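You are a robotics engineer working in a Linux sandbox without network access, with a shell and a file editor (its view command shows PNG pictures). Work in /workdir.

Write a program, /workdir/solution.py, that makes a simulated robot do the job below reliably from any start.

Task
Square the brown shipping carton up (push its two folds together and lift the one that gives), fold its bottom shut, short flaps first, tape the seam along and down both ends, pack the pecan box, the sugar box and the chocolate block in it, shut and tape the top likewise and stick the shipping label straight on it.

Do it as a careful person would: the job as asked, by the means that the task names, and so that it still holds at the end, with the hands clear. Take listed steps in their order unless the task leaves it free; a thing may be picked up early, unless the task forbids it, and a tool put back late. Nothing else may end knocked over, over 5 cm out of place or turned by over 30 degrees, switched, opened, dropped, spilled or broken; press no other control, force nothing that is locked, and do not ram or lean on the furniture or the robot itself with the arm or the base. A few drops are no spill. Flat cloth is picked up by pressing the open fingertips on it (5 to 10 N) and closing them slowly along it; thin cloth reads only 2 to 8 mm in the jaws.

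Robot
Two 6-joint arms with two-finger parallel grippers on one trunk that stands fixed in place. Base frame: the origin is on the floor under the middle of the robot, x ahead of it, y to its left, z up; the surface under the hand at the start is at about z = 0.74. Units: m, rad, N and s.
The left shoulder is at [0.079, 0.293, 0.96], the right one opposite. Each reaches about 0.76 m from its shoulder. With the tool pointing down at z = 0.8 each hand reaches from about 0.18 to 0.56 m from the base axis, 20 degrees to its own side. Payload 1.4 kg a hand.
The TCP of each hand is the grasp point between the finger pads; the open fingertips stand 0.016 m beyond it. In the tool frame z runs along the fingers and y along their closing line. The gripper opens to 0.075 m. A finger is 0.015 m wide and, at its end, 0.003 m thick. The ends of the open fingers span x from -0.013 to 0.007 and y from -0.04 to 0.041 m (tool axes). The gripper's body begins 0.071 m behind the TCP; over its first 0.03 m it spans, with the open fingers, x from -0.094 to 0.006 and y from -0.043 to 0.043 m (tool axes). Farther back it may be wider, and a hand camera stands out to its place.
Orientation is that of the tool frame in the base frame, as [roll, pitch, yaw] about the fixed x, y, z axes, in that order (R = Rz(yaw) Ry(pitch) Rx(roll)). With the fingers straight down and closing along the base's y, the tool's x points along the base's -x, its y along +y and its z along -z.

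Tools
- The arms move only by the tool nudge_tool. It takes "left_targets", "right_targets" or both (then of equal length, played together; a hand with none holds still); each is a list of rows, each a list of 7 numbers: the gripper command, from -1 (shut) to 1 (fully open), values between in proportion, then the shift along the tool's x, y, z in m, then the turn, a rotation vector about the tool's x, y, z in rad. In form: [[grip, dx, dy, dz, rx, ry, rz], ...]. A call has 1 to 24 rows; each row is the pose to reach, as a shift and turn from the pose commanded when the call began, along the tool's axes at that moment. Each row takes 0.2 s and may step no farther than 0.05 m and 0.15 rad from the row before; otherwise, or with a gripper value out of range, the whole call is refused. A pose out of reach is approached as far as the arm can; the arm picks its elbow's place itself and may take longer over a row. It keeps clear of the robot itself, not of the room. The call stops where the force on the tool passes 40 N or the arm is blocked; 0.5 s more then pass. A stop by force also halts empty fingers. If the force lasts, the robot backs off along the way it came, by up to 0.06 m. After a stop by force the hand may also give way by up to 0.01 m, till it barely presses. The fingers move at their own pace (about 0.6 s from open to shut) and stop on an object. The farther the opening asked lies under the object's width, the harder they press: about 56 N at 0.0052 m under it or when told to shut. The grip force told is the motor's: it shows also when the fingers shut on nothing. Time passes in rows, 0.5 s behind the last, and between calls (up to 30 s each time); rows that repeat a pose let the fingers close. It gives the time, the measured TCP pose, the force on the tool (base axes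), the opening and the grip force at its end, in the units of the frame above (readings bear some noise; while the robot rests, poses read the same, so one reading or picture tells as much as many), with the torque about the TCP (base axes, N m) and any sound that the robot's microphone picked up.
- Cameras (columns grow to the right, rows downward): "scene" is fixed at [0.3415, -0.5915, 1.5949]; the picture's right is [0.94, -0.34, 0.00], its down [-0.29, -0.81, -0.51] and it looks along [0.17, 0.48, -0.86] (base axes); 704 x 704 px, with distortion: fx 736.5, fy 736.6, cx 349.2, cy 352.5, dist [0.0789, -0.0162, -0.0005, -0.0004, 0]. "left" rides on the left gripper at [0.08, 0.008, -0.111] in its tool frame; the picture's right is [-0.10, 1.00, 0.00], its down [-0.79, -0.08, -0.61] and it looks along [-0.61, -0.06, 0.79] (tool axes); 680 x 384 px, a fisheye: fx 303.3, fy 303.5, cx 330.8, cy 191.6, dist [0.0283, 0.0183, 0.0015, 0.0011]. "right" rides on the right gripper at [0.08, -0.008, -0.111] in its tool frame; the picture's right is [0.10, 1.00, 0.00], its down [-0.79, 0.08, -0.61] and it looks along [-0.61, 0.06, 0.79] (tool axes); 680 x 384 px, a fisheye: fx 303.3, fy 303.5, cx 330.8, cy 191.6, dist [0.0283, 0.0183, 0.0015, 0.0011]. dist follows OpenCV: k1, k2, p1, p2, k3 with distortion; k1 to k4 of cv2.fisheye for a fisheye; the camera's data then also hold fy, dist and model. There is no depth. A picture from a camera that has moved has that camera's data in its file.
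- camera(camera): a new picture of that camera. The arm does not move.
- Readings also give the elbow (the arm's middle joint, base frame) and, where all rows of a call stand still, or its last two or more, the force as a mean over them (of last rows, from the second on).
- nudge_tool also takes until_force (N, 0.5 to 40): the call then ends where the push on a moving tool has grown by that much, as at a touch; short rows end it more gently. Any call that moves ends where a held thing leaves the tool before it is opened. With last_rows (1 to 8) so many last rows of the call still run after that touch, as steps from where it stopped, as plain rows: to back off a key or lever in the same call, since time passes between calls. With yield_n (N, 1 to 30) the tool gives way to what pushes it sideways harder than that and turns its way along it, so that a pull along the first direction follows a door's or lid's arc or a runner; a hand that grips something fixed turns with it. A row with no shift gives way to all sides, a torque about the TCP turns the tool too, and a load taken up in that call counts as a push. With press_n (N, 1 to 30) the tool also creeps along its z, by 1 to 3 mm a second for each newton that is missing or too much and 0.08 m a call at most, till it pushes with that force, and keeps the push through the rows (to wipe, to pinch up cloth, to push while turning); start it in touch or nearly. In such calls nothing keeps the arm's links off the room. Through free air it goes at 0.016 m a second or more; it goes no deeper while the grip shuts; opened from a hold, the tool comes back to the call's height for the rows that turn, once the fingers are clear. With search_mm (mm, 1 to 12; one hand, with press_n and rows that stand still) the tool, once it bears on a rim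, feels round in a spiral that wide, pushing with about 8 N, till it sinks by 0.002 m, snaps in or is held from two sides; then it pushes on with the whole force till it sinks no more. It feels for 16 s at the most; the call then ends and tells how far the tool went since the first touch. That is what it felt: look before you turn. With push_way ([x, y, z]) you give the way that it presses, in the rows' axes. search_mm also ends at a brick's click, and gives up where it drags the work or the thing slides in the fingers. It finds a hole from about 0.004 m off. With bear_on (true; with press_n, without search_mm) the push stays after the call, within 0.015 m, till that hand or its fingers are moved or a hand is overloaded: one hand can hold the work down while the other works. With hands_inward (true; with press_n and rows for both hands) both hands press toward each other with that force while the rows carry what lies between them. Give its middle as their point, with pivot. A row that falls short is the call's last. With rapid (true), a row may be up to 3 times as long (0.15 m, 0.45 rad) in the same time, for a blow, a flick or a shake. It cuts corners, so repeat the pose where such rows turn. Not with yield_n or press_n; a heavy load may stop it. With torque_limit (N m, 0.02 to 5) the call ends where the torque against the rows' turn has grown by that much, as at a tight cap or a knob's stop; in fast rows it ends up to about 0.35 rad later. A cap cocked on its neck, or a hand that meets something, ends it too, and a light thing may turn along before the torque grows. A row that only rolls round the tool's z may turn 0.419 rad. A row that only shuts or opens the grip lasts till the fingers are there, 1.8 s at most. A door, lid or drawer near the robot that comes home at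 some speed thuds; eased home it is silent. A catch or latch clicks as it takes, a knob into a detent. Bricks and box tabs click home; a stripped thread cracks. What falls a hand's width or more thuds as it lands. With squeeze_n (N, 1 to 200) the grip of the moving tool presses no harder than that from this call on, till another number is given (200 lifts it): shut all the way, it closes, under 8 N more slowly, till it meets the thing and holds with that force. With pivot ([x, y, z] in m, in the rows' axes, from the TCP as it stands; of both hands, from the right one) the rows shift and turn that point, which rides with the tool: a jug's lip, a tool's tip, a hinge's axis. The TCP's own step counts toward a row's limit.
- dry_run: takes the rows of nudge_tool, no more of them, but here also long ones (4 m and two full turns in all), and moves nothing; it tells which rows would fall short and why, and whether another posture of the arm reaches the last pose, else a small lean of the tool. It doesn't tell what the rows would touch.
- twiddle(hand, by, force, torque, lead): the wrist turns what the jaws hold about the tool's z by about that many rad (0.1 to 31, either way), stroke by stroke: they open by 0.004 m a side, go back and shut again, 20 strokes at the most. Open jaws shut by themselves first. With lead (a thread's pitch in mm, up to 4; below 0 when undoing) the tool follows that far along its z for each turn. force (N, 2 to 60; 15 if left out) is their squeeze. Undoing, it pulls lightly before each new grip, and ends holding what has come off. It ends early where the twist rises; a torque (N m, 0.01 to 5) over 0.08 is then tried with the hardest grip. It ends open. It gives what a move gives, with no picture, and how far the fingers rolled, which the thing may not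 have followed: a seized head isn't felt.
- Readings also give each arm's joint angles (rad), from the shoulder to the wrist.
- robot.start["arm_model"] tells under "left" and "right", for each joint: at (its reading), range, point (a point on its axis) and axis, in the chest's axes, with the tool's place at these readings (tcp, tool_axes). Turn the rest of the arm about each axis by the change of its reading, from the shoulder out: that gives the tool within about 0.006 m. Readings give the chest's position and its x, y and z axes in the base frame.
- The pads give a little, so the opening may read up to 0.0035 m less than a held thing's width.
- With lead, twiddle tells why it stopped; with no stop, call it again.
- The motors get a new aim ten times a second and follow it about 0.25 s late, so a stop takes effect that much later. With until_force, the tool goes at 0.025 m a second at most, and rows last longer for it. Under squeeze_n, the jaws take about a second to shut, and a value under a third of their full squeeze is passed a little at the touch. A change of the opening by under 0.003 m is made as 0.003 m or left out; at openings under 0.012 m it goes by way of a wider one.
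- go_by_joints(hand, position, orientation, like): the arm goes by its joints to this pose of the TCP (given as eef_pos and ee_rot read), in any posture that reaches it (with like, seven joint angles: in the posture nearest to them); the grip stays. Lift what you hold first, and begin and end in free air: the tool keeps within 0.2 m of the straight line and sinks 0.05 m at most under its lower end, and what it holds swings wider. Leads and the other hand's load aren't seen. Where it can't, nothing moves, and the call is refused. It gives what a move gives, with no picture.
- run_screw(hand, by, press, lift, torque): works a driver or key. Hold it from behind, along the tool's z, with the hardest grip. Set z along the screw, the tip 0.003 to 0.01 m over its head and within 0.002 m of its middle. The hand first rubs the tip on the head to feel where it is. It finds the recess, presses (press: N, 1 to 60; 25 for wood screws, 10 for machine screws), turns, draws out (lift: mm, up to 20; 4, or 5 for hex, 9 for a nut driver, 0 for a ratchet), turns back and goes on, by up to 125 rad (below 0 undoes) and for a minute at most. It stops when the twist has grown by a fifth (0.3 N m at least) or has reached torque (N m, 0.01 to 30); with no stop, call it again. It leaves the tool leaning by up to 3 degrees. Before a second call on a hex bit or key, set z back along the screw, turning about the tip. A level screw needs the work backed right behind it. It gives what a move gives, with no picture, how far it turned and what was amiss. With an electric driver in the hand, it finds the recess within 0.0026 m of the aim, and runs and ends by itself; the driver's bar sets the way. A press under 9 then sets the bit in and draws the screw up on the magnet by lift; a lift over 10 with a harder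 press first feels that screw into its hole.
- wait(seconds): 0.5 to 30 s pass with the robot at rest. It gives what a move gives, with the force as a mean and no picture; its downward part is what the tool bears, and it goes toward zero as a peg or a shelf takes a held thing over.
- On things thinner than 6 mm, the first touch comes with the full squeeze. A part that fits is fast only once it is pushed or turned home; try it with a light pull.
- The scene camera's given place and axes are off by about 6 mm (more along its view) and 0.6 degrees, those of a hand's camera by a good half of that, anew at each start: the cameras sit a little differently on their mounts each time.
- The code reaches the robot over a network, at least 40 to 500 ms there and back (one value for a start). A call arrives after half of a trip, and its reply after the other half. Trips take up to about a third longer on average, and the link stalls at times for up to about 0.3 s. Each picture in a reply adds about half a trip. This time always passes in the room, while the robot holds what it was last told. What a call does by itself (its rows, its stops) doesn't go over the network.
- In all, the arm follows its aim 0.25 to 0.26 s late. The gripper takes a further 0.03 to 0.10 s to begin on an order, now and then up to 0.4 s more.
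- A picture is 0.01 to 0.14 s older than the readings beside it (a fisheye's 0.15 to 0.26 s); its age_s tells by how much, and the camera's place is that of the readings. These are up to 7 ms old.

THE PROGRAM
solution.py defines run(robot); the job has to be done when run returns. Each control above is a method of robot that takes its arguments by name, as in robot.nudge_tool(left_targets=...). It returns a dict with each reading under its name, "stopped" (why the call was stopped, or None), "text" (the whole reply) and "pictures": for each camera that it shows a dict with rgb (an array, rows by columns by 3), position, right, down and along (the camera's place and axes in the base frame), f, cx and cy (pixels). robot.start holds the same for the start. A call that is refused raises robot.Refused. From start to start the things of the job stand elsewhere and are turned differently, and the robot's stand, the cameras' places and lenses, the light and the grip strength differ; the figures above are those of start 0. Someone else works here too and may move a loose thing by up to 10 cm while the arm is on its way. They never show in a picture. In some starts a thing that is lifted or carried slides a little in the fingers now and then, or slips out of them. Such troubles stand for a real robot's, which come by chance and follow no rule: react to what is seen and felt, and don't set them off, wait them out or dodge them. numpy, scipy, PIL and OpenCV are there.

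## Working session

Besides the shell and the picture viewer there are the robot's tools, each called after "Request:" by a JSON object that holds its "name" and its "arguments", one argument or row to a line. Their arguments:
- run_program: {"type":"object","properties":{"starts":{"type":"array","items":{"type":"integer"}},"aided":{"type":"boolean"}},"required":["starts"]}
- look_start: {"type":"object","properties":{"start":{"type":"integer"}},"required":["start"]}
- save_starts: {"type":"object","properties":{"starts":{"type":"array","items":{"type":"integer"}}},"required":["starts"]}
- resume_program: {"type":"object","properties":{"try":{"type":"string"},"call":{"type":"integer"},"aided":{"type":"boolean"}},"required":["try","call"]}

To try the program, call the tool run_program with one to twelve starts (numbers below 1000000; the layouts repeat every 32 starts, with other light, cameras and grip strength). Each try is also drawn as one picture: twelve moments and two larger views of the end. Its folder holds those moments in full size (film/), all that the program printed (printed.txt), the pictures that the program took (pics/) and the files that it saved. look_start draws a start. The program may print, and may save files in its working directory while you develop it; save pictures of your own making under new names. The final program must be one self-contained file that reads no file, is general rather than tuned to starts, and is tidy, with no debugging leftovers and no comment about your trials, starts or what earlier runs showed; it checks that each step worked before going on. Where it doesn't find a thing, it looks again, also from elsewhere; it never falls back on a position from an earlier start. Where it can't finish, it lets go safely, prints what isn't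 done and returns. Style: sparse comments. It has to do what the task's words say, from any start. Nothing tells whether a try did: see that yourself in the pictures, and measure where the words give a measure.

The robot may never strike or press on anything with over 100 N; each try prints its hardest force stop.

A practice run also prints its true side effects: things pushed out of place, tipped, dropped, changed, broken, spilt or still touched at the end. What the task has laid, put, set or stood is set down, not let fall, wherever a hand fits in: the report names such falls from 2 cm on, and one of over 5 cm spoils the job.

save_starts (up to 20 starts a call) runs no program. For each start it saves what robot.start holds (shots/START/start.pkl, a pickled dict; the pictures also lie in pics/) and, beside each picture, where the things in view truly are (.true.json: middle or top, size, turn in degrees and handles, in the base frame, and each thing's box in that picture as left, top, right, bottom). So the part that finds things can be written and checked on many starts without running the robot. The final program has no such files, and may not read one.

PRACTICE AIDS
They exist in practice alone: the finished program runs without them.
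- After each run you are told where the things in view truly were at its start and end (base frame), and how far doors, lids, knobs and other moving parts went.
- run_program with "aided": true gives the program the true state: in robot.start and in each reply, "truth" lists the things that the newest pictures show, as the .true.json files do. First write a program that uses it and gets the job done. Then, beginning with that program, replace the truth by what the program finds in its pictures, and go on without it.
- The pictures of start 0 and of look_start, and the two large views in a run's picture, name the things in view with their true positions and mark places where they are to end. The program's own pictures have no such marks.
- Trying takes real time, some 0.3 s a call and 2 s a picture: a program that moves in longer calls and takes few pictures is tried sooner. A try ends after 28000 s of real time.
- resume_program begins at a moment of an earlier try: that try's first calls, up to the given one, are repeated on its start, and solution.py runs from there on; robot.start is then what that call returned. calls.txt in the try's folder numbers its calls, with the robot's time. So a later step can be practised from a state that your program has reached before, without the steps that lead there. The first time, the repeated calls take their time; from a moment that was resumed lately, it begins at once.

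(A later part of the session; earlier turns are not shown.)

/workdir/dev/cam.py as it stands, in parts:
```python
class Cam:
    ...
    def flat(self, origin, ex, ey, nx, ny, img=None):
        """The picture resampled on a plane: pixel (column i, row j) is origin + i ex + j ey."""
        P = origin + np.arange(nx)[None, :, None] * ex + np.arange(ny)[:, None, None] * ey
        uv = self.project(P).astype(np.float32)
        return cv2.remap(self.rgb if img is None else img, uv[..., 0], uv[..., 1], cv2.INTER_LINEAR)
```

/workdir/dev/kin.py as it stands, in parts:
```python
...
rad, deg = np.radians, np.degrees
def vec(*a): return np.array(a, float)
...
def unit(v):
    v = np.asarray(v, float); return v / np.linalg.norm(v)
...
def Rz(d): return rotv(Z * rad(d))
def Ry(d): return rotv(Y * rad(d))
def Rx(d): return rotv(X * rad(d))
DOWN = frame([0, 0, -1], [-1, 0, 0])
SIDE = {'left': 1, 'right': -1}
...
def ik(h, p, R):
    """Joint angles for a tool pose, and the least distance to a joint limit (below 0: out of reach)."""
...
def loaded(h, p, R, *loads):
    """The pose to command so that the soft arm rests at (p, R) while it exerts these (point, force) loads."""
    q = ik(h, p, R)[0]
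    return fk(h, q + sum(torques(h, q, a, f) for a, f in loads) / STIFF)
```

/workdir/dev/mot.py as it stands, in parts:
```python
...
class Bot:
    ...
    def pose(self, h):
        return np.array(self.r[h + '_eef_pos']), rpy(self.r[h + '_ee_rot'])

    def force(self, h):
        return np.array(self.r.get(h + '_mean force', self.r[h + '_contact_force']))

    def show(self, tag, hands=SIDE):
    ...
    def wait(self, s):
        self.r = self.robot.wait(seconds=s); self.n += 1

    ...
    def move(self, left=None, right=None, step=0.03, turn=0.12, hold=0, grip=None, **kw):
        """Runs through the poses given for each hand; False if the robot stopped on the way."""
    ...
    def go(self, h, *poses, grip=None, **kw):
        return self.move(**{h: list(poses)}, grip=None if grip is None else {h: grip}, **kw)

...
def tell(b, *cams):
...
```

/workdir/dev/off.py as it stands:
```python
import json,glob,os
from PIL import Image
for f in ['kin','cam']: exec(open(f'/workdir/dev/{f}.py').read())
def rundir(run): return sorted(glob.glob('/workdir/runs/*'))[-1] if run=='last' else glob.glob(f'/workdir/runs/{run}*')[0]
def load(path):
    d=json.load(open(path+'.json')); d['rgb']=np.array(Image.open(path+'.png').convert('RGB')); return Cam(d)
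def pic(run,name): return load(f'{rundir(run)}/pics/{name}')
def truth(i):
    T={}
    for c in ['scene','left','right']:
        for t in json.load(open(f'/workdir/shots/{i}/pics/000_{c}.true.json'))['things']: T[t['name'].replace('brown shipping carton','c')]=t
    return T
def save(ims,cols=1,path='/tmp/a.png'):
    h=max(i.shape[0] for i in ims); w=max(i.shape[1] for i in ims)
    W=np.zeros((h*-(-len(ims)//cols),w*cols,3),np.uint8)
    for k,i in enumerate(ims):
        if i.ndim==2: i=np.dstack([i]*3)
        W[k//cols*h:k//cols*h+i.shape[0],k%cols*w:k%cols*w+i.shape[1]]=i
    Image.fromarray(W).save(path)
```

Request:
{"name": "run_program", "arguments": {
  "starts": [27],
  "aided": true
}}

```text
start 27: the program ran to its end; ended at 46 s after 49 calls; force stops 0; side effects: kit label is still touched; picture: runs/013_start27/film.png
truly, at the start (base frame, m): brown shipping carton middle [0.425, 0.1, 0.742], turned -90.0 degrees; pecan box middle [0.436, 0.316, 0.762], turned 87.0 degrees; brown shipping carton inside top [0.375, 0.1, 0.823], turned -90.0 degrees; sugar box middle [0.275, -0.273, 0.762], turned 75.0 degrees; chocolate block middle [0.29, 0.36, 0.753], turned -92.0 degrees; shipping label middle [0.518, 0.31, 0.815], turned -90.0 degrees; brown shipping carton back bottom flap middle [0.329, -0.06, 0.751], turned to 0.0 degrees (shut 90.0, open 0.0); brown shipping carton right bottom flap middle [0.333, -0.09, 0.745], turned to -0.0 degrees (shut 90.0, open 0.0); brown shipping carton left bottom flap middle [0.333, 0.13, 0.748], turned to 0.0 degrees (shut 90.0, open 0.0); brown shipping carton back wall middle [0.425, -0.06, 0.751], turned to 178.0 degrees (shut 90.0, open 0.0); brown shipping carton front bottom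 flap middle [0.329, 0.1, 0.742], turned to 0.0 degrees (shut 90.0, open 0.0); brown shipping carton left wall middle [0.425, 0.13, 0.748], turned to 2.0 degrees (shut 90.0, open 0.0); label feeder middle [0.544, 0.31, 0.777], turned -90.0 degrees; brown shipping carton right wall middle [0.425, -0.09, 0.745], turned to 2.0 degrees (shut 90.0, open 0.0); brown shipping carton left top flap middle [0.517, 0.13, 0.748], turned to 0.0 degrees (shut 90.0, open 0.0); brown shipping carton back top flap middle [0.521, -0.06, 0.751], turned to 0.0 degrees (shut 90.0, open 0.0)
truly, at the end (base frame, m): brown shipping carton middle [0.431, 0.069, 0.742], turned -90.0 degrees; pecan box middle [0.436, 0.316, 0.762], turned 87.0 degrees; sugar box middle [0.275, -0.273, 0.762], turned 75.0 degrees; shipping label middle [0.518, 0.31, 0.815], turned -90.0 degrees; brown shipping carton left wall middle [0.43, 0.148, 0.817], turned to 65.4 degrees (shut 90.0, open 0.0); brown shipping carton back wall middle [0.431, 0.003, 0.891], turned to 114.6 degrees (shut 90.0, open 0.0); brown shipping carton left bottom flap middle [0.338, 0.147, 0.817], turned to 0.0 degrees (shut 90.0, open 0.0); brown shipping carton back bottom flap middle [0.335, 0.003, 0.891], turned to 0.0 degrees (shut 90.0, open 0.0); brown shipping carton left top flap middle [0.523, 0.148, 0.817], turned to -0.0 degrees (shut 90.0, open 0.0); brown shipping carton right wall middle [0.431, -0.076, 0.816], turned to 65.4 degrees (shut 90.0, open 0.0); brown shipping carton back top flap middle [0.527, 0.003, 0.891], turned to 0.0 degrees (shut 90.0, open 0.0); brown shipping carton right bottom flap middle [0.339, -0.076, 0.816], turned to -0.0 degrees (shut 90.0, open 0.0); brown shipping carton front bottom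 flap middle [0.334, 0.069, 0.742], turned to 0.1 degrees (shut 90.0, open 0.0); brown shipping carton right top flap middle [0.524, -0.075, 0.816], turned to -0.0 degrees (shut 90.0, open 0.0); label feeder middle [0.544, 0.31, 0.777], turned -90.0 degrees; brown shipping carton front top flap middle [0.527, 0.07, 0.743], turned to 1.2 degrees (shut 90.0, open 0.0)
truly, parts that move: brown shipping carton back bottom flap turns from 90 (shut) to 0 (open) degrees: 0 at the start, 0 to 0 on the way, 0 at the end; brown shipping carton right bottom flap turns from 90 (shut) to 0 (open) degrees: -0 at the start, -0 to -0 on the way, -0 at the end; brown shipping carton left bottom flap turns from 90 (shut) to 0 (open) degrees: 0 at the start, 0 to 0 on the way, 0 at the end; brown shipping carton back wall turns from 90 (shut) to 0 (open) degrees: 178 at the start, 55.2 to 178 on the way, 114.6 at the end; brown shipping carton front bottom flap turns from 90 (shut) to 0 (open) degrees: 0 at the start, 0 to 0.1 on the way, 0.1 at the end; brown shipping carton left wall turns from 90 (shut) to 0 (open) degrees: 2 at the start, 2 to 124.8 on the way, 65.4 at the end; brown shipping carton right wall turns from 90 (shut) to 0 (open) degrees: 2 at the start, 2 to 124.8 on the way, 65.4 at the end; brown shipping carton left top flap turns from 90 (shut) to 0 (open) degrees: 0 at the start, 0 to 0 on the way, -0 at the end
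                                                                                                                                                                                                                                                                                                                                                                                                                                                                                                                                                                                                                                                                                                                                                                                               
F10 a10 th2.0 L[0.415 0.213 0.738] R[ 0.405 -0.159  0.757] f[10.  0.][-9.  0.] y-92.0 t2
F16 a10 th2.0 L[0.414 0.212 0.738] R[ 0.405 -0.157  0.759] f[14.  1.][-13.  -0.] y-92.0 t2
F20 a10 th2.1 L[0.414 0.211 0.738] R[ 0.405 -0.156  0.76 ] f[17.  1.][-18.   1.] y-92.0 t2
F23 a10 th2.1 L[0.413 0.21  0.738] R[ 0.405 -0.155  0.759] f[21.  1.][-21.   0.] y-92.0 t2
F26 a10 th2.1 L[0.413 0.209 0.738] R[ 0.406 -0.154  0.757] f[25.  3.][-22.   1.] y-92.0 t2
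F28 a10 th2.1 L[0.413 0.209 0.739] R[ 0.406 -0.155  0.758] f[26.  3.][-25.   2.] y-92.0 t2
F30 a10 th7.6 L[0.413 0.207 0.739] R[ 0.41  -0.153  0.761] f[26.  4.][-28.   3.] y-91.0 t0
F24 a14 th11.0 L[0.413 0.209 0.739] R[ 0.424 -0.154  0.771] f[22.  2.][-22.   2.] y-89.0 t0
F21 a18 th14.0 L[0.414 0.21  0.739] R[ 0.431 -0.152  0.78 ] f[19.  2.][-17.   2.] y-88.0 t0
F18 a24 th19.4 L[0.414 0.211 0.739] R[ 0.431 -0.149  0.795] f[15.  4.][-13.   1.] y-88.0 t0
F16 a30 th26.2 L[0.415 0.211 0.739] R[ 0.43  -0.142  0.812] f[15.  6.][-12.   3.] y-88.0 t0
F14 a38 th34.8 L[0.415 0.211 0.739] R[ 0.429 -0.131  0.833] f[13.  5.][-12.   4.] y-88.0 t0
F12 a46 th42.4 L[0.416 0.212 0.739] R[ 0.428 -0.119  0.85 ] f[12.  8.][-12.   6.] y-88.0 t0
F10 a55 th54.7 L[0.416 0.212 0.739] R[ 0.427 -0.095  0.873] f[6. 7.][-8.  5.] y-88.0 t0
F9 a65 th69.3 L[0.419 0.207 0.743] R[ 0.426 -0.067  0.892] f[ 3. 13.][-7.  7.] y-89.0 t2
F8 a75 th89.8 L[0.421 0.201 0.75 ] R[ 0.418 -0.03   0.885] f[ 2. 16.][-3.  2.] y-89.0 t4
F8 a85 th104.2 L[0.422 0.196 0.758] R[0.416 0.001 0.887] f[ 1. 15.][-4.  0.] y-90.0 t6
F8 a95 th115.1 L[0.422 0.193 0.765] R[0.419 0.023 0.884] f[ 2. 21.][-5. -1.] y-90.0 t7
F8 a105 th124.8 L[0.422 0.19  0.774] R[0.421 0.042 0.88 ] f[ 2. 24.][-4.  1.] y-89.0 t11
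101.2
65.4
65.4
```

View /workdir/runs/013_start27/film.png

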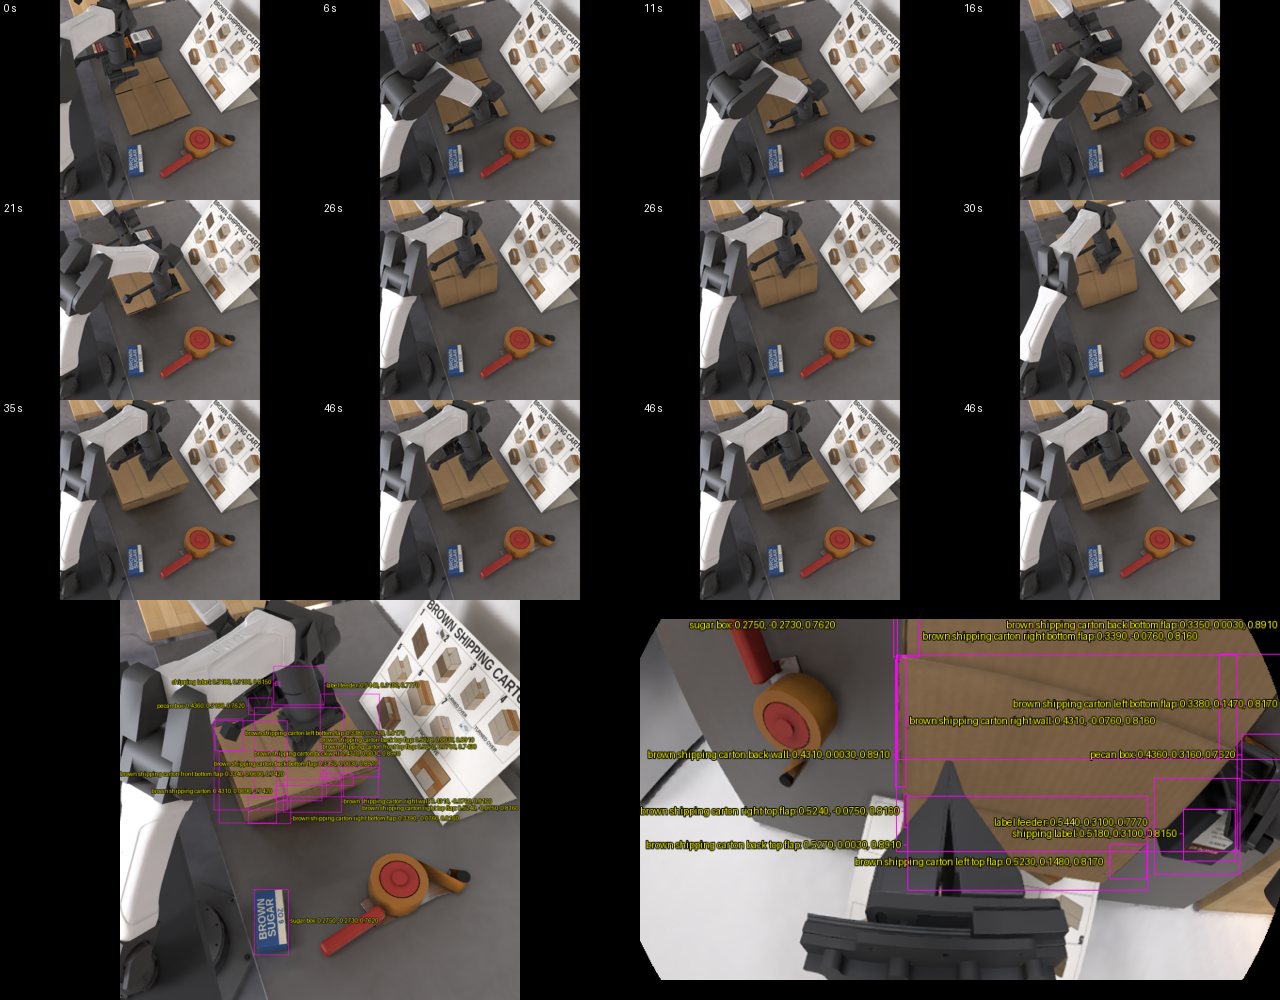

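```bash
cd /workdir; cat > /tmp/s1.py <<'E'
exec(open('/workdir/dev/kin.py').read())
import itertools
def gunpose(roller,u,beta):
    xg=-u*np.cos(rad(beta))-Z*np.sin(rad(beta)); yg=-u*np.sin(rad(beta))+Z*np.cos(rad(beta))
    G=np.column_stack([xg,yg,np.cross(xg,yg)])
    return roller-G@vec(0.1415,-0.051,0),G
def test(c,az,alpha,flip,s,ztop,b0=85,b1=40,h='right'):
    u=Rz(az)@X
    Rg=Ry(-alpha)@(Rz(180)@DOWN if flip else DOWN)
    ms=[]
    for a,dz,beta in ((-0.125,-0.04,b0),(-0.125,0.012,b0),(-0.03,0.012,60),(0.125,0.012,50),(0.125,-0.05,b1)):
        o,G=gunpose(vec(*c,ztop+dz)+a*u,u,beta)
        q,m=ik(h,o+G@vec(s,-0.017,0),G@Rg); ms.append(m)
    return min(ms)
for flip in (0,1):
  for b0 in (85,70):
    print('flip',flip,'b0',b0)
    res=[]
    for az in range(0,360,15):
        best=(-9,)
        for alpha in range(-60,75,15):
            for c in itertools.product((0.38,0.45,0.5),(-0.1,0,0.1)):
                m=min(test(c,az,alpha,flip,-0.07,z,b0) for z in (0.857,0.937))
                if m>best[0]: best=(round(m,2),alpha,c)
        if best[0]>-0.15: print('  az',az,best)
E
python3 /tmp/s1.py
```

```text
flip 0 b0 85
flip 0 b0 70
  az 180 (np.float64(-0.06), 30, (0.45, -0.1))
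  az 195 (np.float64(-0.06), 30, (0.38, 0))
flip 1 b0 85
  az 75 (np.float64(0.12), 0, (0.38, -0.1))
  az 90 (np.float64(0.47), 0, (0.5, -0.1))
  az 105 (np.float64(0.65), 0, (0.5, -0.1))
  az 120 (np.float64(0.7), 0, (0.5, 0))
  az 135 (np.float64(0.74), 15, (0.5, -0.1))
  az 150 (np.float64(0.73), 15, (0.38, 0.1))
  az 165 (np.float64(0.49), 15, (0.38, 0.1))
  az 180 (np.float64(0.19), 0, (0.38, 0.1))
flip 1 b0 70
  az 75 (np.float64(0.12), 0, (0.38, -0.1))
  az 90 (np.float64(0.47), 0, (0.5, -0.1))
  az 105 (np.float64(0.64), 0, (0.5, -0.1))
  az 120 (np.float64(0.68), 0, (0.5, 0))
  az 135 (np.float64(0.79), 15, (0.5, 0))
  az 150 (np.float64(0.82), 15, (0.45, 0.1))
  az 165 (np.float64(0.72), 15, (0.38, 0.1))
  az 180 (np.float64(0.37), 15, (0.38, 0.1))
  az 195 (np.float64(0.03), 0, (0.38, 0.1))
  az 210 (np.float64(0.0), 0, (0.38, 0.1))
```

```bash
cd /workdir; cat > dev/e6.py <<'E'
def run(robot):
    b = Bot(robot)
    cx, yl = 0.42, 0.21
    corr={h:np.zeros(3) for h in SIDE}
    def P(h,p,tilt,F=(0,0,0)):
        R=Rx(-SIDE[h]*tilt)@Ry(-20)@DOWN
        return loaded(h,p+corr[h]-0.016*R[:,2],R,(p,vec(*F)))
    def tipof(h):
        p,R=b.pose(h); return p+0.016*R[:,2]
    b.move(left=[P('left',vec(cx,yl+0.022,z),5) for z in (0.86,0.736)], right=[P('right',vec(cx,yl-0.392,z),5) for z in (0.86,0.742)], grip={'left':-1,'right':-1})
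    b.move(left=P('left',vec(cx,yl+0.010,0.738),5,(0,-3,-2)),right=P('right',vec(cx,yl-0.376,0.745),5,(0,3,0)),step=0.008)
    out=[]
    def theta():
        tell(b,'left')
        w=[x['now'] if 'back' not in n else 180-x['now'] for n,x in b.truth.items() if 'wall' in n]
        if not w:
            tell(b,'scene'); w=[x['now'] if 'back' not in n else 180-x['now'] for n,x in b.truth.items() if 'wall' in n]
        return w[0]
    def step(F,a,tl=5,tr=5,look=True):
        C=vec(cx,-0.01-0.16*np.cos(rad(a)),0.7435+0.16*np.sin(rad(a)))
        d=unit(vec(cx,yl,0.7435)-C)
        b.move(left=P('left',vec(cx,yl+0.010,0.738),tl,-F*d[1]*Y-2*Z),right=P('right',C+vec(0,0.004,-0.008),tr,F*d),step=0.015)
        for h in SIDE: corr[h][0]-=0.4*(tipof(h)[0]-cx)
        b.show('F%d'%F)
        if look: return theta()
    for F in (10,16): step(F,10,look=False)
    for F in (18,24):
        out.append('F%d rows tl, cols tr -8..17'%F)
        for i,tl in enumerate((-8,-3,2,7,12)):
            row=[]
            for tr in (-8,-3,2,7,12,17)[::1-2*(i%2)]:
                th=step(F,11,tl,tr)
                c=b.truth.get('c',{})
                row.append('%4.1f/%s'%(th,c.get('tilt')))
                if th>4: step(4,5,tl,tr,look=False); step(10,10,tl,tr,look=False)
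            out.append('tl%3d '%tl+' '.join(row[::1-2*(i%2)])+' L%s R%s y%s'%(tipof('left').round(3),tipof('right').round(3),c.get('yaw')))
    print(' '*1200+'\n'+'\n'.join(out))
E
cat dev/kin.py dev/mot.py dev/e6.py > solution.py
```

```text
(no output)
```

Request:
{"name": "run_program", "arguments": {
  "starts": [27],
  "aided": true
}}

```text
start 27: the program ran to its end; ended at 103 s after 136 calls; force stops 0; side effects: kit carton is still touched; kit carton right is still touched; kit carton left is still touched; picture: runs/014_start27/film.png
truly, at the start (base frame, m): brown shipping carton middle [0.425, 0.1, 0.742], turned -90.0 degrees; pecan box middle [0.436, 0.316, 0.762], turned 87.0 degrees; brown shipping carton inside top [0.375, 0.1, 0.823], turned -90.0 degrees; sugar box middle [0.275, -0.273, 0.762], turned 75.0 degrees; chocolate block middle [0.29, 0.36, 0.753], turned -92.0 degrees; shipping label middle [0.518, 0.31, 0.815], turned -90.0 degrees; brown shipping carton back bottom flap middle [0.329, -0.06, 0.751], turned to 0.0 degrees (shut 90.0, open 0.0); brown shipping carton right bottom flap middle [0.333, -0.09, 0.745], turned to -0.0 degrees (shut 90.0, open 0.0); brown shipping carton left bottom flap middle [0.333, 0.13, 0.748], turned to 0.0 degrees (shut 90.0, open 0.0); brown shipping carton back wall middle [0.425, -0.06, 0.751], turned to 178.0 degrees (shut 90.0, open 0.0); brown shipping carton front bottom flap middle [0.329, 0.1, 0.742], turned to 0.0 degrees (shut 90.0, open 0.0); brown shipping carton left wall middle [0.425, 0.13, 0.748], turned to 2.0 degrees (shut 90.0, open 0.0); label feeder middle [0.544, 0.31, 0.777], turned -90.0 degrees; brown shipping carton right wall middle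 [0.425, -0.09, 0.745], turned to 2.0 degrees (shut 90.0, open 0.0); brown shipping carton left top flap middle [0.517, 0.13, 0.748], turned to 0.0 degrees (shut 90.0, open 0.0); brown shipping carton back top flap middle [0.521, -0.06, 0.751], turned to 0.0 degrees (shut 90.0, open 0.0)
truly, at the end (base frame, m): brown shipping carton middle [0.425, 0.102, 0.744], turned -95.0 degrees; pecan box middle [0.436, 0.316, 0.762], turned 87.0 degrees; brown shipping carton inside top [0.377, 0.108, 0.826], turned -95.0 degrees; sugar box middle [0.275, -0.273, 0.762], turned 75.0 degrees; chocolate block middle [0.29, 0.36, 0.753], turned -92.0 degrees; shipping label middle [0.518, 0.31, 0.815], turned -90.0 degrees; brown shipping carton left wall middle [0.428, 0.132, 0.75], turned to 2.3 degrees (shut 90.0, open 0.0); brown shipping carton right wall middle [0.409, -0.087, 0.75], turned to 2.3 degrees (shut 90.0, open 0.0); brown shipping carton back wall middle [0.412, -0.057, 0.756], turned to 177.7 degrees (shut 90.0, open 0.0); brown shipping carton left bottom flap middle [0.336, 0.14, 0.751], turned to 0.0 degrees (shut 90.0, open 0.0); brown shipping carton right bottom flap middle [0.317, -0.079, 0.75], turned to 0.2 degrees (shut 90.0, open 0.0); brown shipping carton right top flap middle [0.501, -0.095, 0.749], turned to 0.1 degrees (shut 90.0, open 0.0); brown shipping carton left top flap middle [0.52, 0.124, 0.75], turned to 0.0 degrees (shut 90.0, open 0.0); brown shipping carton front bottom flap middle [0.33, 0.111, 0.744], turned to 0.4 degrees (shut 90.0, open 0.0); brown shipping carton back bottom flap middle [0.316, -0.048, 0.757], turned to 0.0 degrees (shut 90.0, open 0.0); label feeder middle [0.544, 0.31, 0.777], turned -90.0 degrees
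truly, parts that move: brown shipping carton back bottom flap turns from 90 (shut) to 0 (open) degrees: 0 at the start, 0 to 0 on the way, 0 at the end; brown shipping carton right bottom flap turns from 90 (shut) to 0 (open) degrees: -0 at the start, -0 to 0.2 on the way, 0.2 at the end; brown shipping carton left bottom flap turns from 90 (shut) to 0 (open) degrees: 0 at the start, 0 to 0 on the way, 0 at the end; brown shipping carton back wall turns from 90 (shut) to 0 (open) degrees: 178 at the start, 172.4 to 178 on the way, 177.7 at the end; brown shipping carton front bottom flap turns from 90 (shut) to 0 (open) degrees: 0 at the start, 0 to 0.4 on the way, 0.4 at the end; brown shipping carton left wall turns from 90 (shut) to 0 (open) degrees: 2 at the start, 2 to 7.6 on the way, 2.3 at the end; brown shipping carton right wall turns from 90 (shut) to 0 (open) degrees: 2 at the start, 2 to 7.6 on the way, 2.3 at the end; brown shipping carton left top flap turns from 90 (shut) to 0 (open) degrees: 0 at the start, 0 to 0 on the way, 0 at the end
r p[ 0.392 -0.159  0.77 ] e[ -3 -89 -48] a[-22.4   1.4  -7.3] F[ -1. -21.  -0.] w0.0000
   T: lw=2.3 rw=2.3 bw=177.7 lbf=0.0 rbf=0.2 rtf=0.1 ltf=0.0 fbf=0.4 bbf=0.0 c [0.425, 0.102, 0.744] y-95.0 t1 c inside [0.377, 0.108, 0.826] y-95.0 tNone
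                                                                                                                                                                                                                                                                                                                                                                                                                                                                                                                                                                                                                                                                                                                                                                                                                                                                                                                                                                                                                                                                                                                                                                                                                                                
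F18 rows tl, cols tr -8..17
tl -8  2.1/3  2.1/2  2.1/2  2.1/2  2.1/2  2.1/2 L[0.414 0.212 0.739] R[ 0.427 -0.159  0.76 ] y-88.0
tl -3  2.1/3  2.1/3  2.1/3  2.1/2  2.1/2  2.1/2 L[0.42  0.212 0.739] R[ 0.415 -0.158  0.764] y-91.0
tl  2  2.2/3  2.2/2  2.2/2  2.2/2  2.2/2  2.2/2 L[0.423 0.211 0.738] R[ 0.424 -0.159  0.759] y-90.0
tl  7  2.3/2  2.3/3  2.3/3  2.3/2  2.2/2  2.2/2 L[0.423 0.211 0.738] R[ 0.415 -0.158  0.764] y-91.0
tl 12  2.3/3  2.3/2  2.3/2  2.3/2  2.3/2  2.3/2 L[0.423 0.21  0.739] R[ 0.424 -0.158  0.759] y-90.0
F24 rows tl, cols tr -8..17
tl -8  2.3/3  2.3/2  2.4/2  2.4/2  2.4/2  2.4/1 L[0.414 0.21  0.739] R[ 0.43  -0.158  0.758] y-88.0
tl -3  2.4/3  2.4/3  2.4/3  2.4/2  2.4/2  2.4/2 L[0.419 0.21  0.739] R[ 0.408 -0.156  0.765] y-92.0
tl  2  2.4/2  2.5/2  2.5/1  5.8/0  5.0/0  3.0/1 L[0.421 0.211 0.738] R[ 0.401 -0.154  0.756] y-93.0
tl  7  2.1/2  2.1/2  6.7/0  7.6/0  3.1/2  3.1/1 L[0.417 0.209 0.738] R[ 0.404 -0.155  0.763] y-92.0
tl 12  2.1/2  2.1/2  2.1/1  5.8/0  5.1/0  2.3/1 L[0.427 0.209 0.739] R[ 0.395 -0.155  0.755] y-95.0
```

```bash
cd /workdir; cat > /tmp/s2.py <<'E'
exec(open('/workdir/dev/off.py').read())
ims=[]
for i in range(32):
    c=load(f'/workdir/shots/{i}/pics/000_scene')
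    im=c.flat(vec(1.0,0.7,0.74),vec(0,-1,0)/220,vec(-1,0,0)/220,308,240)
    im=np.ascontiguousarray(im)
    for x in (0.2,0.4,0.6): cv2.line(im,(0,int((1-x)*220)),(308,int((1-x)*220)),(0,255,255),1)
    for y in (-0.3,0,0.3): cv2.line(im,(int((0.7-y)*220),0),(int((0.7-y)*220),240),(0,255,255),1)
    cv2.putText(im,str(i),(3,18),0,0.6,(255,0,0),2)
    ims.append(im)
save(ims[:20],5); save(ims[20:],4,'/tmp/b.png')
E
python3 /tmp/s2.py
```

```text
(no output)
```

View /tmp/a.png

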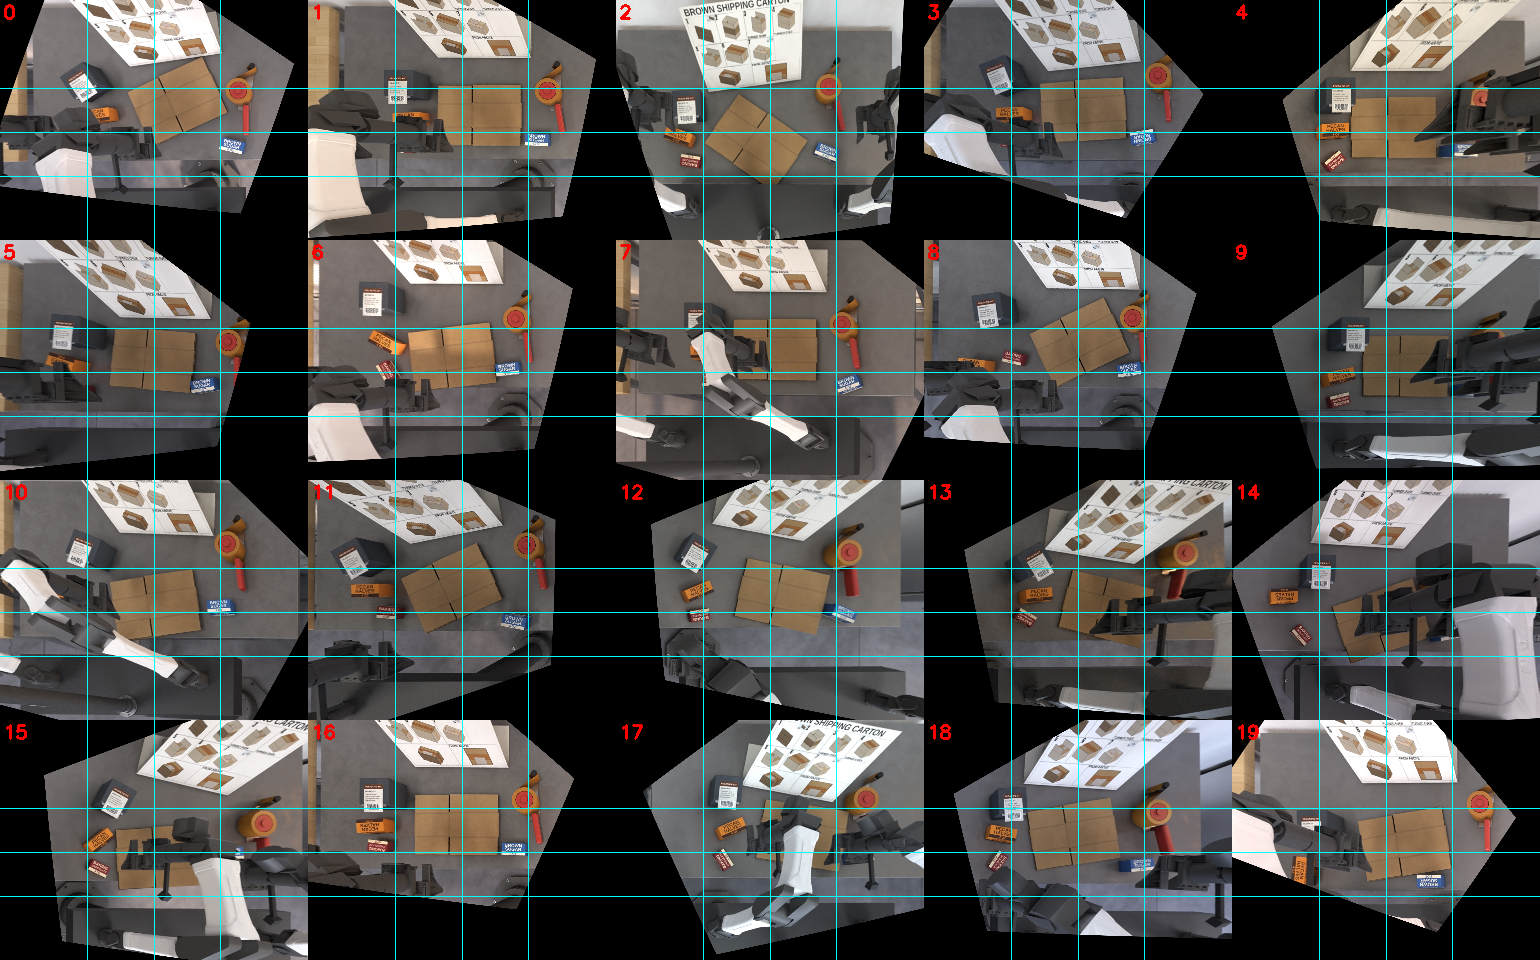

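```bash
cd /workdir; cat > /tmp/s3.py <<'E'
exec(open('/workdir/dev/off.py').read())
for i in range(32):
    T=truth(i); s='%2d '%i
    for n,k in (('c','c'),('red tape gun','g'),('label feeder','f'),('pecan box','p'),('chocolate block','h'),('sugar box','s')):
        t=T.get(n); s+= '%s(%3d,%3d,%4d) '%(k,t['centre'][0]*100,t['centre'][1]*100,t['yaw']) if t else k+' '*15
    l=[t for n,t in T.items() if 'leaf' in n or 'sheet' in n or 'instr' in n]
    if l: s+='L(%3d,%3d,%4d)'%(l[0]['centre'][0]*100,l[0]['centre'][1]*100,l[0]['yaw'])
    print(s)
print(l, set(n for i in range(32) for n in truth(i) if not n.startswith('c ')))
E
python3 /tmp/s3.py
```

```text
 0 c( 50, -4, -66) g               f( 61, 25, -57) p( 47, 21, -82) h( 36, 22, -29) s( 34,-37,-104) 
 1 c               g               f               p( 45, 21, -87) h( 34, 23, 180) s( 36,-35, -92) 
 2 c               g( 55,-27,  12) f( 50, 34, -87) p( 37, 39,-109) h( 27, 35,  81) s( 31,-25,-111) 
 3 c( 49,  4, -87) g               f( 63, 28, -68) p( 47, 26, -88) h( 35, 27,  84) s( 37,-30,  99) 
 4 c( 42,  5, -90) g( 48,-36,  10) f( 54, 26, -90) p( 40, 26, -87) h( 27, 24, 129) s( 31,-30, -92) 
 5 c               g               f( 56, 30, -95) p( 44, 37,  73) h( 31, 32, -73) s( 34,-24, -80) 
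 6 c( 45, 10, -83) g               f               p( 52, 30,-119) h( 39, 31,-149) s( 40,-23, -83) 
 7 c( 47,  5, -90) g               f( 59, 26, -90) p( 45, 26, -87) h( 33, 23, -89) s( 32,-37, -70) 
 8 c( 49,  6, -64) g               f( 66, 34, -81) p( 42, 44, -96) h( 45, 27,-103) s( 40,-24, -80) 
 9 c( 42,  0, -90) g               f( 54, 21, -90) p( 36, 23, -77) h( 26, 22, 104) s( 31,-35, -92) 
10 c( 40,  5, -82) g               f               p( 44, 38,-100) h( 40, 24,  94) s( 40,-32, -86) 
11 c( 48, 10, -66) g               f               p( 50, 35, -88) h( 41, 29, -95) s( 37,-26,-101) 
12 c( 48,  2,-103) g( 61,-30,   7) f               p( 48, 34, -67) h( 38, 32,  99) s( 38,-29,-112) 
13 c( 44, -5,-105) g               f( 61, 23, -60) p( 47, 20, -85) h( 38, 24,  59) s( 38,-40, -75) L( 75, -8, -99)
14 c( 33, 10, -71) g( 49,-21,  15) f( 56, 33, -92) p( 46, 47,  93) h( 29, 38,-139) s( 30,-24, -78) 
15 c( 38,  7, -86) g               f( 63, 22,-118) p( 45, 27, -51) h( 33, 27,-116) s( 40,-28, -85) 
16 c               g               f( 64, 31, -90) p( 51, 36,  93) h( 42, 35,  83) s( 41,-25, -92) 
17 c( 48, -5,-100) g( 57,-38,   0) f( 64, 22, -95) p( 49, 19, -67) h( 35, 22,  33) s( 36,-37, -79) 
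18 c( 48, 11, -81) g( 55,-30,  14) f               p( 49, 37,-100) h( 37, 38, 146) s( 36,-22, -84) 
19 c( 41, -1, -81) g               f( 48, 23, -89) p( 30, 32, 175) h( 36, 20,-107) s( 26,-22,  91) 
20 c( 44,  6, -79) g( 52,-30,  -4) f( 57, 31,-123) p( 41, 35, -71) h( 29, 26,  -1) s( 30,-25, 114) 
21 c( 51,  0,-122) g               f( 64, 30, -85) p( 36, 43,   6) h( 38, 22,  90) s( 32,-29,-115) 
22 c( 46, -5, -95) g               f( 60, 16, -74) p( 47, 24,  94) h( 37, 17,-174) s( 35,-37,-119) 
23 c( 47, -3, -80) g               f( 58, 26,-102) p( 39, 27,  12) h( 41, 17,-133) s( 33,-38,-108) 
24 c( 44,  9, -94) g               f( 61, 34,-128) p( 46, 35, -92) h( 36, 28,-109) s( 36,-22, -94) 
25 c( 41, -3,-107) g               f( 52, 20, -92) p( 39, 23, -96) h( 30, 23,-110) s( 36,-37, -89) 
26 c               g               f( 53, 26, -93) p( 35, 32,   3) h( 32, 24,   8) s( 26,-33, -73) 
27 c( 42, 10, -90) g               f( 54, 31, -90) p( 43, 31,  87) h( 28, 36, -92) s( 27,-27,  75) 
28 c( 39,  4, -94) g               f( 60, 25, -94) p( 46, 25,  95) h( 34, 35, -94) s( 31,-30,  84) 
29 c( 47,  0, -90) g               f( 59, 21, -90) p( 45, 26,  60) h( 33, 22,-163) s( 36,-35, -92) 
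30 c               g               f( 58, 31, -59) p( 41, 31, -56) h( 28, 28, -78) s( 30,-27, -53) 
31 c               g               f               p( 42, 27, -86) h( 31, 23,  58) s( 32,-31, -98) 
[] {'leaflet', 'label feeder', 'pecan box', 'sugar box', 'red tape gun', 'chocolate block', 'c', 'shipping label'}
```

```bash
cd /workdir; cat > dev/e7.py <<'E'
def hinge(b,*cams):
    for c in cams:
        tell(b,c)
        w=[x['now'] if 'back' not in n else 180-x['now'] for n,x in b.truth.items() if 'wall' in n]
        if w: return w[0]
def run(robot):
    b = Bot(robot)
    cx, yl = 0.42, 0.21
    corr={h:np.zeros(3) for h in SIDE}
    def P(h,p,tilt,F=(0,0,0)):
        R=Rx(-SIDE[h]*tilt)@Ry(-20)@DOWN
        return loaded(h,p+corr[h]-0.016*R[:,2],R,(p,vec(*F)))
    def tipof(h):
        p,R=b.pose(h); return p+0.016*R[:,2]
    b.move(left=[P('left',vec(cx,yl+0.022,z),7) for z in (0.86,0.736)], right=[P('right',vec(cx,yl-0.392,z),7) for z in (0.86,0.742)], grip={'left':-1,'right':-1})
    b.move(left=P('left',vec(cx,yl+0.010,0.738),7,(0,-3,-2)),right=P('right',vec(cx,yl-0.376,0.745),7,(0,3,0)),step=0.008)
    out=[]
    def AC(a):
        ya=yl-0.16*(1-np.cos(rad(min(a,90))))*np.clip((a-10)/20,0,1)
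        return vec(cx,ya,0.7435),vec(cx,ya-0.22-0.16*np.cos(rad(a)),0.7435+0.16*np.sin(rad(a)))
    def poses(F,a):
        A,C=AC(a)
        d=unit(A-C)
        tl=max(7,a-55); tr=np.interp(a,[20,90],[7,-20])
        return P('left',A+vec(0,0.010,-0.0055),tl,-F*d[1]*Y-2*Z),P('right',C+vec(0,0.004,-0.008)+vec(0,-0.008,0)*np.clip((a-20)/70,0,1),tr,F*d)
    def note(tag):
        b.show(tag)
        t=hinge(b,'right','scene')
        c=b.truth.get('c',{})
        out.append('%s th%s L%s R%s f%s%s %s y%s t%s'%(tag,t,tipof('left').round(3),tipof('right').round(3),b.force('left')[1:].round(),b.force('right')[1:].round(),c.get('centre'),c.get('yaw'),c.get('tilt')))
        return t
    def step(F,a):
        l,r=poses(F,a)
        b.move(left=l,right=r,step=0.015)
        for h in SIDE: corr[h][0]-=0.4*(tipof(h)[0]-cx)
    for F in (10,16,20,24,26,28,30):
        step(F,11)
        if F>20 and note('F%d'%F)>6: break
    for F,a in ((20,16),(14,22),(11,32),(9,45),(8,60),(7,75),(6,90),(6,105)):
        step(F,a)
        if a in (22,60,90,105): note('a%d'%a)
    def over(a,F=6):
        A,C=AC(a)
        phi=np.interp(a,[105,135],[22,5])
        return P('right',C+vec(0,-0.006,-0.006),-20,F*vec(0,np.sin(rad(phi)),-np.cos(rad(phi))))
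    b.go('right',over(110,7),step=0.015)
    p,R=b.pose('left'); b.go('left',(p-0.1*R[:,2],R),(vec(0.42,0.32,0.93),Ry(-20)@DOWN)); note('alone')
    for top,hold in ((120,0),(120,10),(135,0),(150,0)):
        b.go('right',*[over(a) for a in np.linspace(110,top,4)],step=0.015)
        if hold: b.wait(hold)
        note('over%d'%top)
        b.go('right',*[over(a,F) for a,F in ((110,3),(90,0),(75,-1),(60,-2))],step=0.015); note(' back')
        b.go('right',*[over(a,F) for a,F in ((75,0),(90,4),(105,7))],step=0.015)
    b.go('right',*[over(a,F) for a,F in ((90,0),(75,-1),(60,-2))],step=0.015); note(' back')
    print(' '*1200+'\n'+'\n'.join(out))
E
cat dev/kin.py dev/mot.py dev/e7.py > solution.py
```

```text
(no output)
```

Request:
{"name": "run_program", "arguments": {
  "starts": [27],
  "aided": true
}}

```text
start 27: the program ran to its end; ended at 69 s after 47 calls; force stops 1, the hardest at 49 N; side effects: none; picture: runs/015_start27/film.png
truly, at the start (base frame, m): brown shipping carton middle [0.425, 0.1, 0.742], turned -90.0 degrees; pecan box middle [0.436, 0.316, 0.762], turned 87.0 degrees; brown shipping carton inside top [0.375, 0.1, 0.823], turned -90.0 degrees; sugar box middle [0.275, -0.273, 0.762], turned 75.0 degrees; chocolate block middle [0.29, 0.36, 0.753], turned -92.0 degrees; shipping label middle [0.518, 0.31, 0.815], turned -90.0 degrees; brown shipping carton back bottom flap middle [0.329, -0.06, 0.751], turned to 0.0 degrees (shut 90.0, open 0.0); brown shipping carton right bottom flap middle [0.333, -0.09, 0.745], turned to -0.0 degrees (shut 90.0, open 0.0); brown shipping carton left bottom flap middle [0.333, 0.13, 0.748], turned to 0.0 degrees (shut 90.0, open 0.0); brown shipping carton back wall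 middle [0.425, -0.06, 0.751], turned to 178.0 degrees (shut 90.0, open 0.0); brown shipping carton front bottom flap middle [0.329, 0.1, 0.742], turned to 0.0 degrees (shut 90.0, open 0.0); brown shipping carton left wall middle [0.425, 0.13, 0.748], turned to 2.0 degrees (shut 90.0, open 0.0); label feeder middle [0.544, 0.31, 0.777], turned -90.0 degrees; brown shipping carton right wall middle [0.425, -0.09, 0.745], turned to 2.0 degrees (shut 90.0, open 0.0); brown shipping carton left top flap middle [0.517, 0.13, 0.748], turned to 0.0 degrees (shut 90.0, open 0.0); brown shipping carton back top flap middle [0.521, -0.06, 0.751], turned to 0.0 degrees (shut 90.0, open 0.0)
truly, at the end (base frame, m): brown shipping carton middle [0.438, -0.066, 0.742], turned -81.0 degrees; pecan box middle [0.436, 0.316, 0.762], turned 87.0 degrees; brown shipping carton inside top [0.389, -0.074, 0.824], turned -81.0 degrees; sugar box middle [0.267, -0.318, 0.762], turned 59.0 degrees; chocolate block middle [0.29, 0.36, 0.753], turned -92.0 degrees; shipping label middle [0.518, 0.31, 0.815], turned -90.0 degrees; brown shipping carton back wall middle [0.463, -0.224, 0.751], turned to 178.0 degrees (shut 90.0, open 0.0); brown shipping carton back bottom flap middle [0.368, -0.239, 0.751], turned to 0.4 degrees (shut 90.0, open 0.0); brown shipping carton right wall middle [0.467, -0.254, 0.744], turned to 2.0 degrees (shut 90.0, open 0.0); label feeder middle [0.544, 0.31, 0.777], turned -90.0 degrees; brown shipping carton back top flap middle [0.558, -0.209, 0.751], turned to 0.2 degrees (shut 90.0, open 0.0); brown shipping carton front bottom flap middle [0.343, -0.081, 0.742], turned to 0.3 degrees (shut 90.0, open 0.0); brown shipping carton left wall middle [0.433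, -0.037, 0.749], turned to 2.0 degrees (shut 90.0, open 0.0); brown shipping carton right top flap middle [0.559, -0.24, 0.744], turned to 0.1 degrees (shut 90.0, open 0.0); brown shipping carton left bottom flap middle [0.342, -0.051, 0.749], turned to 0.1 degrees (shut 90.0, open 0.0); brown shipping carton front top flap middle [0.533, -0.051, 0.742], turned to 0.0 degrees (shut 90.0, open 0.0)
truly, parts that move: brown shipping carton back bottom flap turns from 90 (shut) to 0 (open) degrees: 0 at the start, 0 to 0.4 on the way, 0.4 at the end; brown shipping carton right bottom flap turns from 90 (shut) to 0 (open) degrees: -0 at the start, -0 to 0.1 on the way, 0 at the end; brown shipping carton left bottom flap turns from 90 (shut) to 0 (open) degrees: 0 at the start, 0 to 0.1 on the way, 0.1 at the end; brown shipping carton back wall turns from 90 (shut) to 0 (open) degrees: 178 at the start, 167.2 to 178 on the way, 178 at the end; brown shipping carton front bottom flap turns from 90 (shut) to 0 (open) degrees: 0 at the start, 0 to 0.3 on the way, 0.3 at the end; brown shipping carton left wall turns from 90 (shut) to 0 (open) degrees: 2 at the start, 2 to 12.9 on the way, 2 at the end; brown shipping carton right wall turns from 90 (shut) to 0 (open) degrees: 2 at the start, 2 to 12.9 on the way, 2 at the end; brown shipping carton left top flap turns from 90 (shut) to 0 (open) degrees: 0 at the start, 0 to 0.2 on the way, 0.2 at the end
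                                                                                                                                                                                                                                                                                                                                                                                                                                                                                                                                                                                                                                                                                                                                                                               
F24 th2.1 L[0.413 0.208 0.738] R[ 0.404 -0.155  0.761] f[22.  0.][-21.   0.] [0.419, 0.102, 0.746] y-92.0 t2
F26 th7.2 L[0.413 0.208 0.738] R[ 0.406 -0.155  0.76 ] f[23.  1.][-23.   1.] [0.42, 0.101, 0.742] y-92.0 t0
a22 th12.9 L[0.417 0.21  0.738] R[ 0.431 -0.157  0.788] f[13.  4.][-12.   1.] [0.429, 0.101, 0.745] y-88.0 t2
a60 th12.2 L[0.427 0.167 0.738] R[ 0.422 -0.186  0.867] f[11.  4.][-9.  1.] [0.434, 0.057, 0.769] y-91.0 t14
a90 th2.0 L[0.423 0.189 0.738] R[ 0.421 -0.187  0.889] f[5. 6.][1. 1.] [0.434, 0.056, 0.742] y-91.0 t0
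a105 th2.0 L[0.421 0.027 0.754] R[ 0.43  -0.103  0.881] f[0. 0.][-0. -1.] [0.438, -0.066, 0.742] y-81.0 t0
alone th2.0 L[0.428 0.312 0.897] R[ 0.424 -0.101  0.873] f[-1.  1.][-1. -0.] [0.438, -0.066, 0.742] y-81.0 t0
over120 th2.0 L[0.428 0.312 0.897] R[ 0.425 -0.08   0.862] f[-1. -0.][-2.  0.] [0.438, -0.066, 0.742] y-81.0 t0
 back th2.0 L[0.428 0.312 0.897] R[ 0.437 -0.171  0.883] f[-1.  0.][0. 0.] [0.438, -0.066, 0.742] y-81.0 t0
over120 th2.0 L[0.429 0.312 0.898] R[ 0.425 -0.078  0.862] f[-0. -0.][-0. -0.] [0.438, -0.066, 0.742] y-81.0 t0
 back th2.0 L[0.429 0.312 0.898] R[ 0.437 -0.172  0.883] f[-0. -1.][-0.  1.] [0.438, -0.066, 0.742] y-81.0 t0
over135 th2.0 L[0.429 0.312 0.898] R[ 0.426 -0.052  0.837] f[ 0. -0.][-1. -1.] [0.438, -0.066, 0.742] y-81.0 t0
 back th2.0 L[0.429 0.312 0.898] R[ 0.436 -0.171  0.881] f[0. 0.][-1.  0.] [0.438, -0.066, 0.742] y-81.0 t0
over150 th2.0 L[0.429 0.312 0.898] R[ 0.424 -0.026  0.805] f[-0.  0.][-1.  0.] [0.438, -0.066, 0.742] y-81.0 t0
 back th2.0 L[0.429 0.312 0.898] R[ 0.437 -0.171  0.883] f[-0. -1.][0. 0.] [0.438, -0.066, 0.742] y-81.0 t0
 back th2.0 L[0.429 0.312 0.899] R[ 0.436 -0.172  0.88 ] f[ 0. -1.][-0.  0.] [0.438, -0.066, 0.742] y-81.0 t0
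```

```bash
cd /workdir; grep -v "T:" runs/015_start27/printed.txt | cut -c1-330 | head -12; grep -n -i "stop" runs/015_start27/*.txt | cut -c1-400; sed -n 14,26p runs/015_start27/calls.txt | cut -c1-200
```

```text
#6 F24 t=10 | l p[0.409 0.211 0.754] e[ 12  96 -27] a[22.  -2.2  7.3] F[ 1. 22.  0.] w0.0000 | r p[ 0.401 -0.157  0.776] e[  -5 -101  -39] a[-22.9   1.5  -5.8] F[ -1. -21.   0.] w0.0000
#8 F26 t=11 | l p[0.409 0.21  0.754] e[ 13 104 -31] a[23.9 -2.1  7.9] F[-1. 23.  1.] w0.0000 | r p[ 0.403 -0.157  0.776] e[  -6 -109  -43] a[-24.9   1.7  -6.2] F[ -2. -23.   1.] w0.0000
#11 a22 t=13 | l p[0.413 0.212 0.753] e[ -4  61 -11] a[13.3  1.   3.6] F[-3. 13.  4.] w0.0000 | r p[ 0.427 -0.159  0.803] e[ -5 -60 -19] a[-12.7   1.9  -3.7] F[  1. -12.   1.] w0.0000
#15 a60 t=17 | l p[0.422 0.167 0.753] e[ 1 59 -5] a[11.8 -0.2  3.7] F[-1. 11.  4.] w0.0000 | r p[ 0.418 -0.183  0.882] e[ -6 -50   0] a[-10.3   1.8  -2.1] F[-1. -9.  1.] w0.0000
#18 a90 t=19 | l p[0.418 0.189 0.753] e[0 0 0] a[0. 0. 0.] F[0. 5. 6.] w0.0005 | r p[ 0.416 -0.182  0.904] e[0 0 0] a[0. 0. 0.] F[1. 1. 1.] w0.0000 STOP stopped in row 2 (left hand): the force on the tool passed its limit at 49 N (the readings are from after the stop); the commanded pose is now the measured one
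#20 a105 t=22 | l p[0.416 0.039 0.762] e[  2 -23  15] a[-6.  -0.6 -0.1] F[1. 0. 0.] w0.0000 | r p[ 0.425 -0.099  0.896] e[4 6 4] a[ 1.8 -1.   0. ] F[-1. -0. -1.] w0.0000
#23 alone t=26 | l p[0.422 0.314 0.912] e[  2  -6 -18] a[-6.8 -0.4 -0.3] F[-1. -1.  1.] w0.0000 | r p[ 0.419 -0.097  0.887] e[4 7 4] a[ 2.2 -1.  -0.1] F[-1. -1. -0.] w0.0000
#25 over120 t=28 | l p[0.422 0.314 0.912] e[  2  -7 -18] a[-6.9 -0.4 -0.3] F[-0. -1. -0.] w0.0000 | r p[ 0.42  -0.076  0.877] e[3 8 4] a[ 2.6 -1.   0.1] F[-1. -2.  0.] w0.0000
#27  back t=31 | l p[0.422 0.314 0.912] e[  3  -6 -18] a[-6.9 -0.4 -0.3] F[ 0. -1.  0.] w0.0000 | r p[ 0.431 -0.166  0.897] e[2 9 1] a[ 2.3 -0.7 -0.4] F[-2.  0.  0.] w0.0000
#31 over120 t=45 | l p[0.423 0.314 0.912] e[  3  -6 -18] a[-6.9 -0.5 -0.3] F[ 0. -0. -0.] w0.0000 | r p[ 0.42  -0.074  0.877] e[4 9 4] a[ 2.7 -0.8  0.2] F[-0. -0. -0.] w0.0000
#33  back t=48 | l p[0.423 0.314 0.913] e[  3  -6 -17] a[-6.9 -0.5 -0.3] F[ 0. -0. -1.] w0.0000 | r p[ 0.432 -0.167  0.897] e[3 8 1] a[ 2.3 -0.6 -0.5] F[ 0. -0.  1.] w0.0000
#36 over135 t=52 | l p[0.423 0.314 0.913] e[  3  -6 -17] a[-6.9 -0.5 -0.3] F[ 0.  0. -0.] w0.0000 | r p[ 0.421 -0.047  0.852] e[4 8 5] a[ 2.5 -0.7 -0. ] F[-3. -1. -1.] w0.0000
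runs/015_start27/printed.txt:9:#18 a90 t=19 | l p[0.418 0.189 0.753] e[0 0 0] a[0. 0. 0.] F[0. 5. 6.] w0.0005 | r p[ 0.416 -0.182  0.904] e[0 0 0] a[0. 0. 0.] F[1. 1. 1.] w0.0000 STOP stopped in row 2 (left hand): the force on the tool passed its limit at 49 N (the readings are from after the stop); the commanded pose is now the measured one
14 15.5 s nudge_tool
15 16.6 s nudge_tool
16 16.8 s camera
17 17.9 s nudge_tool
18 19.0 s nudge_tool
19 19.2 s camera
20 21.7 s nudge_tool
21 21.9 s camera
22 22.8 s nudge_tool
23 26.1 s nudge_tool
24 26.3 s camera
25 27.8 s nudge_tool
26 28.0 s camera
```

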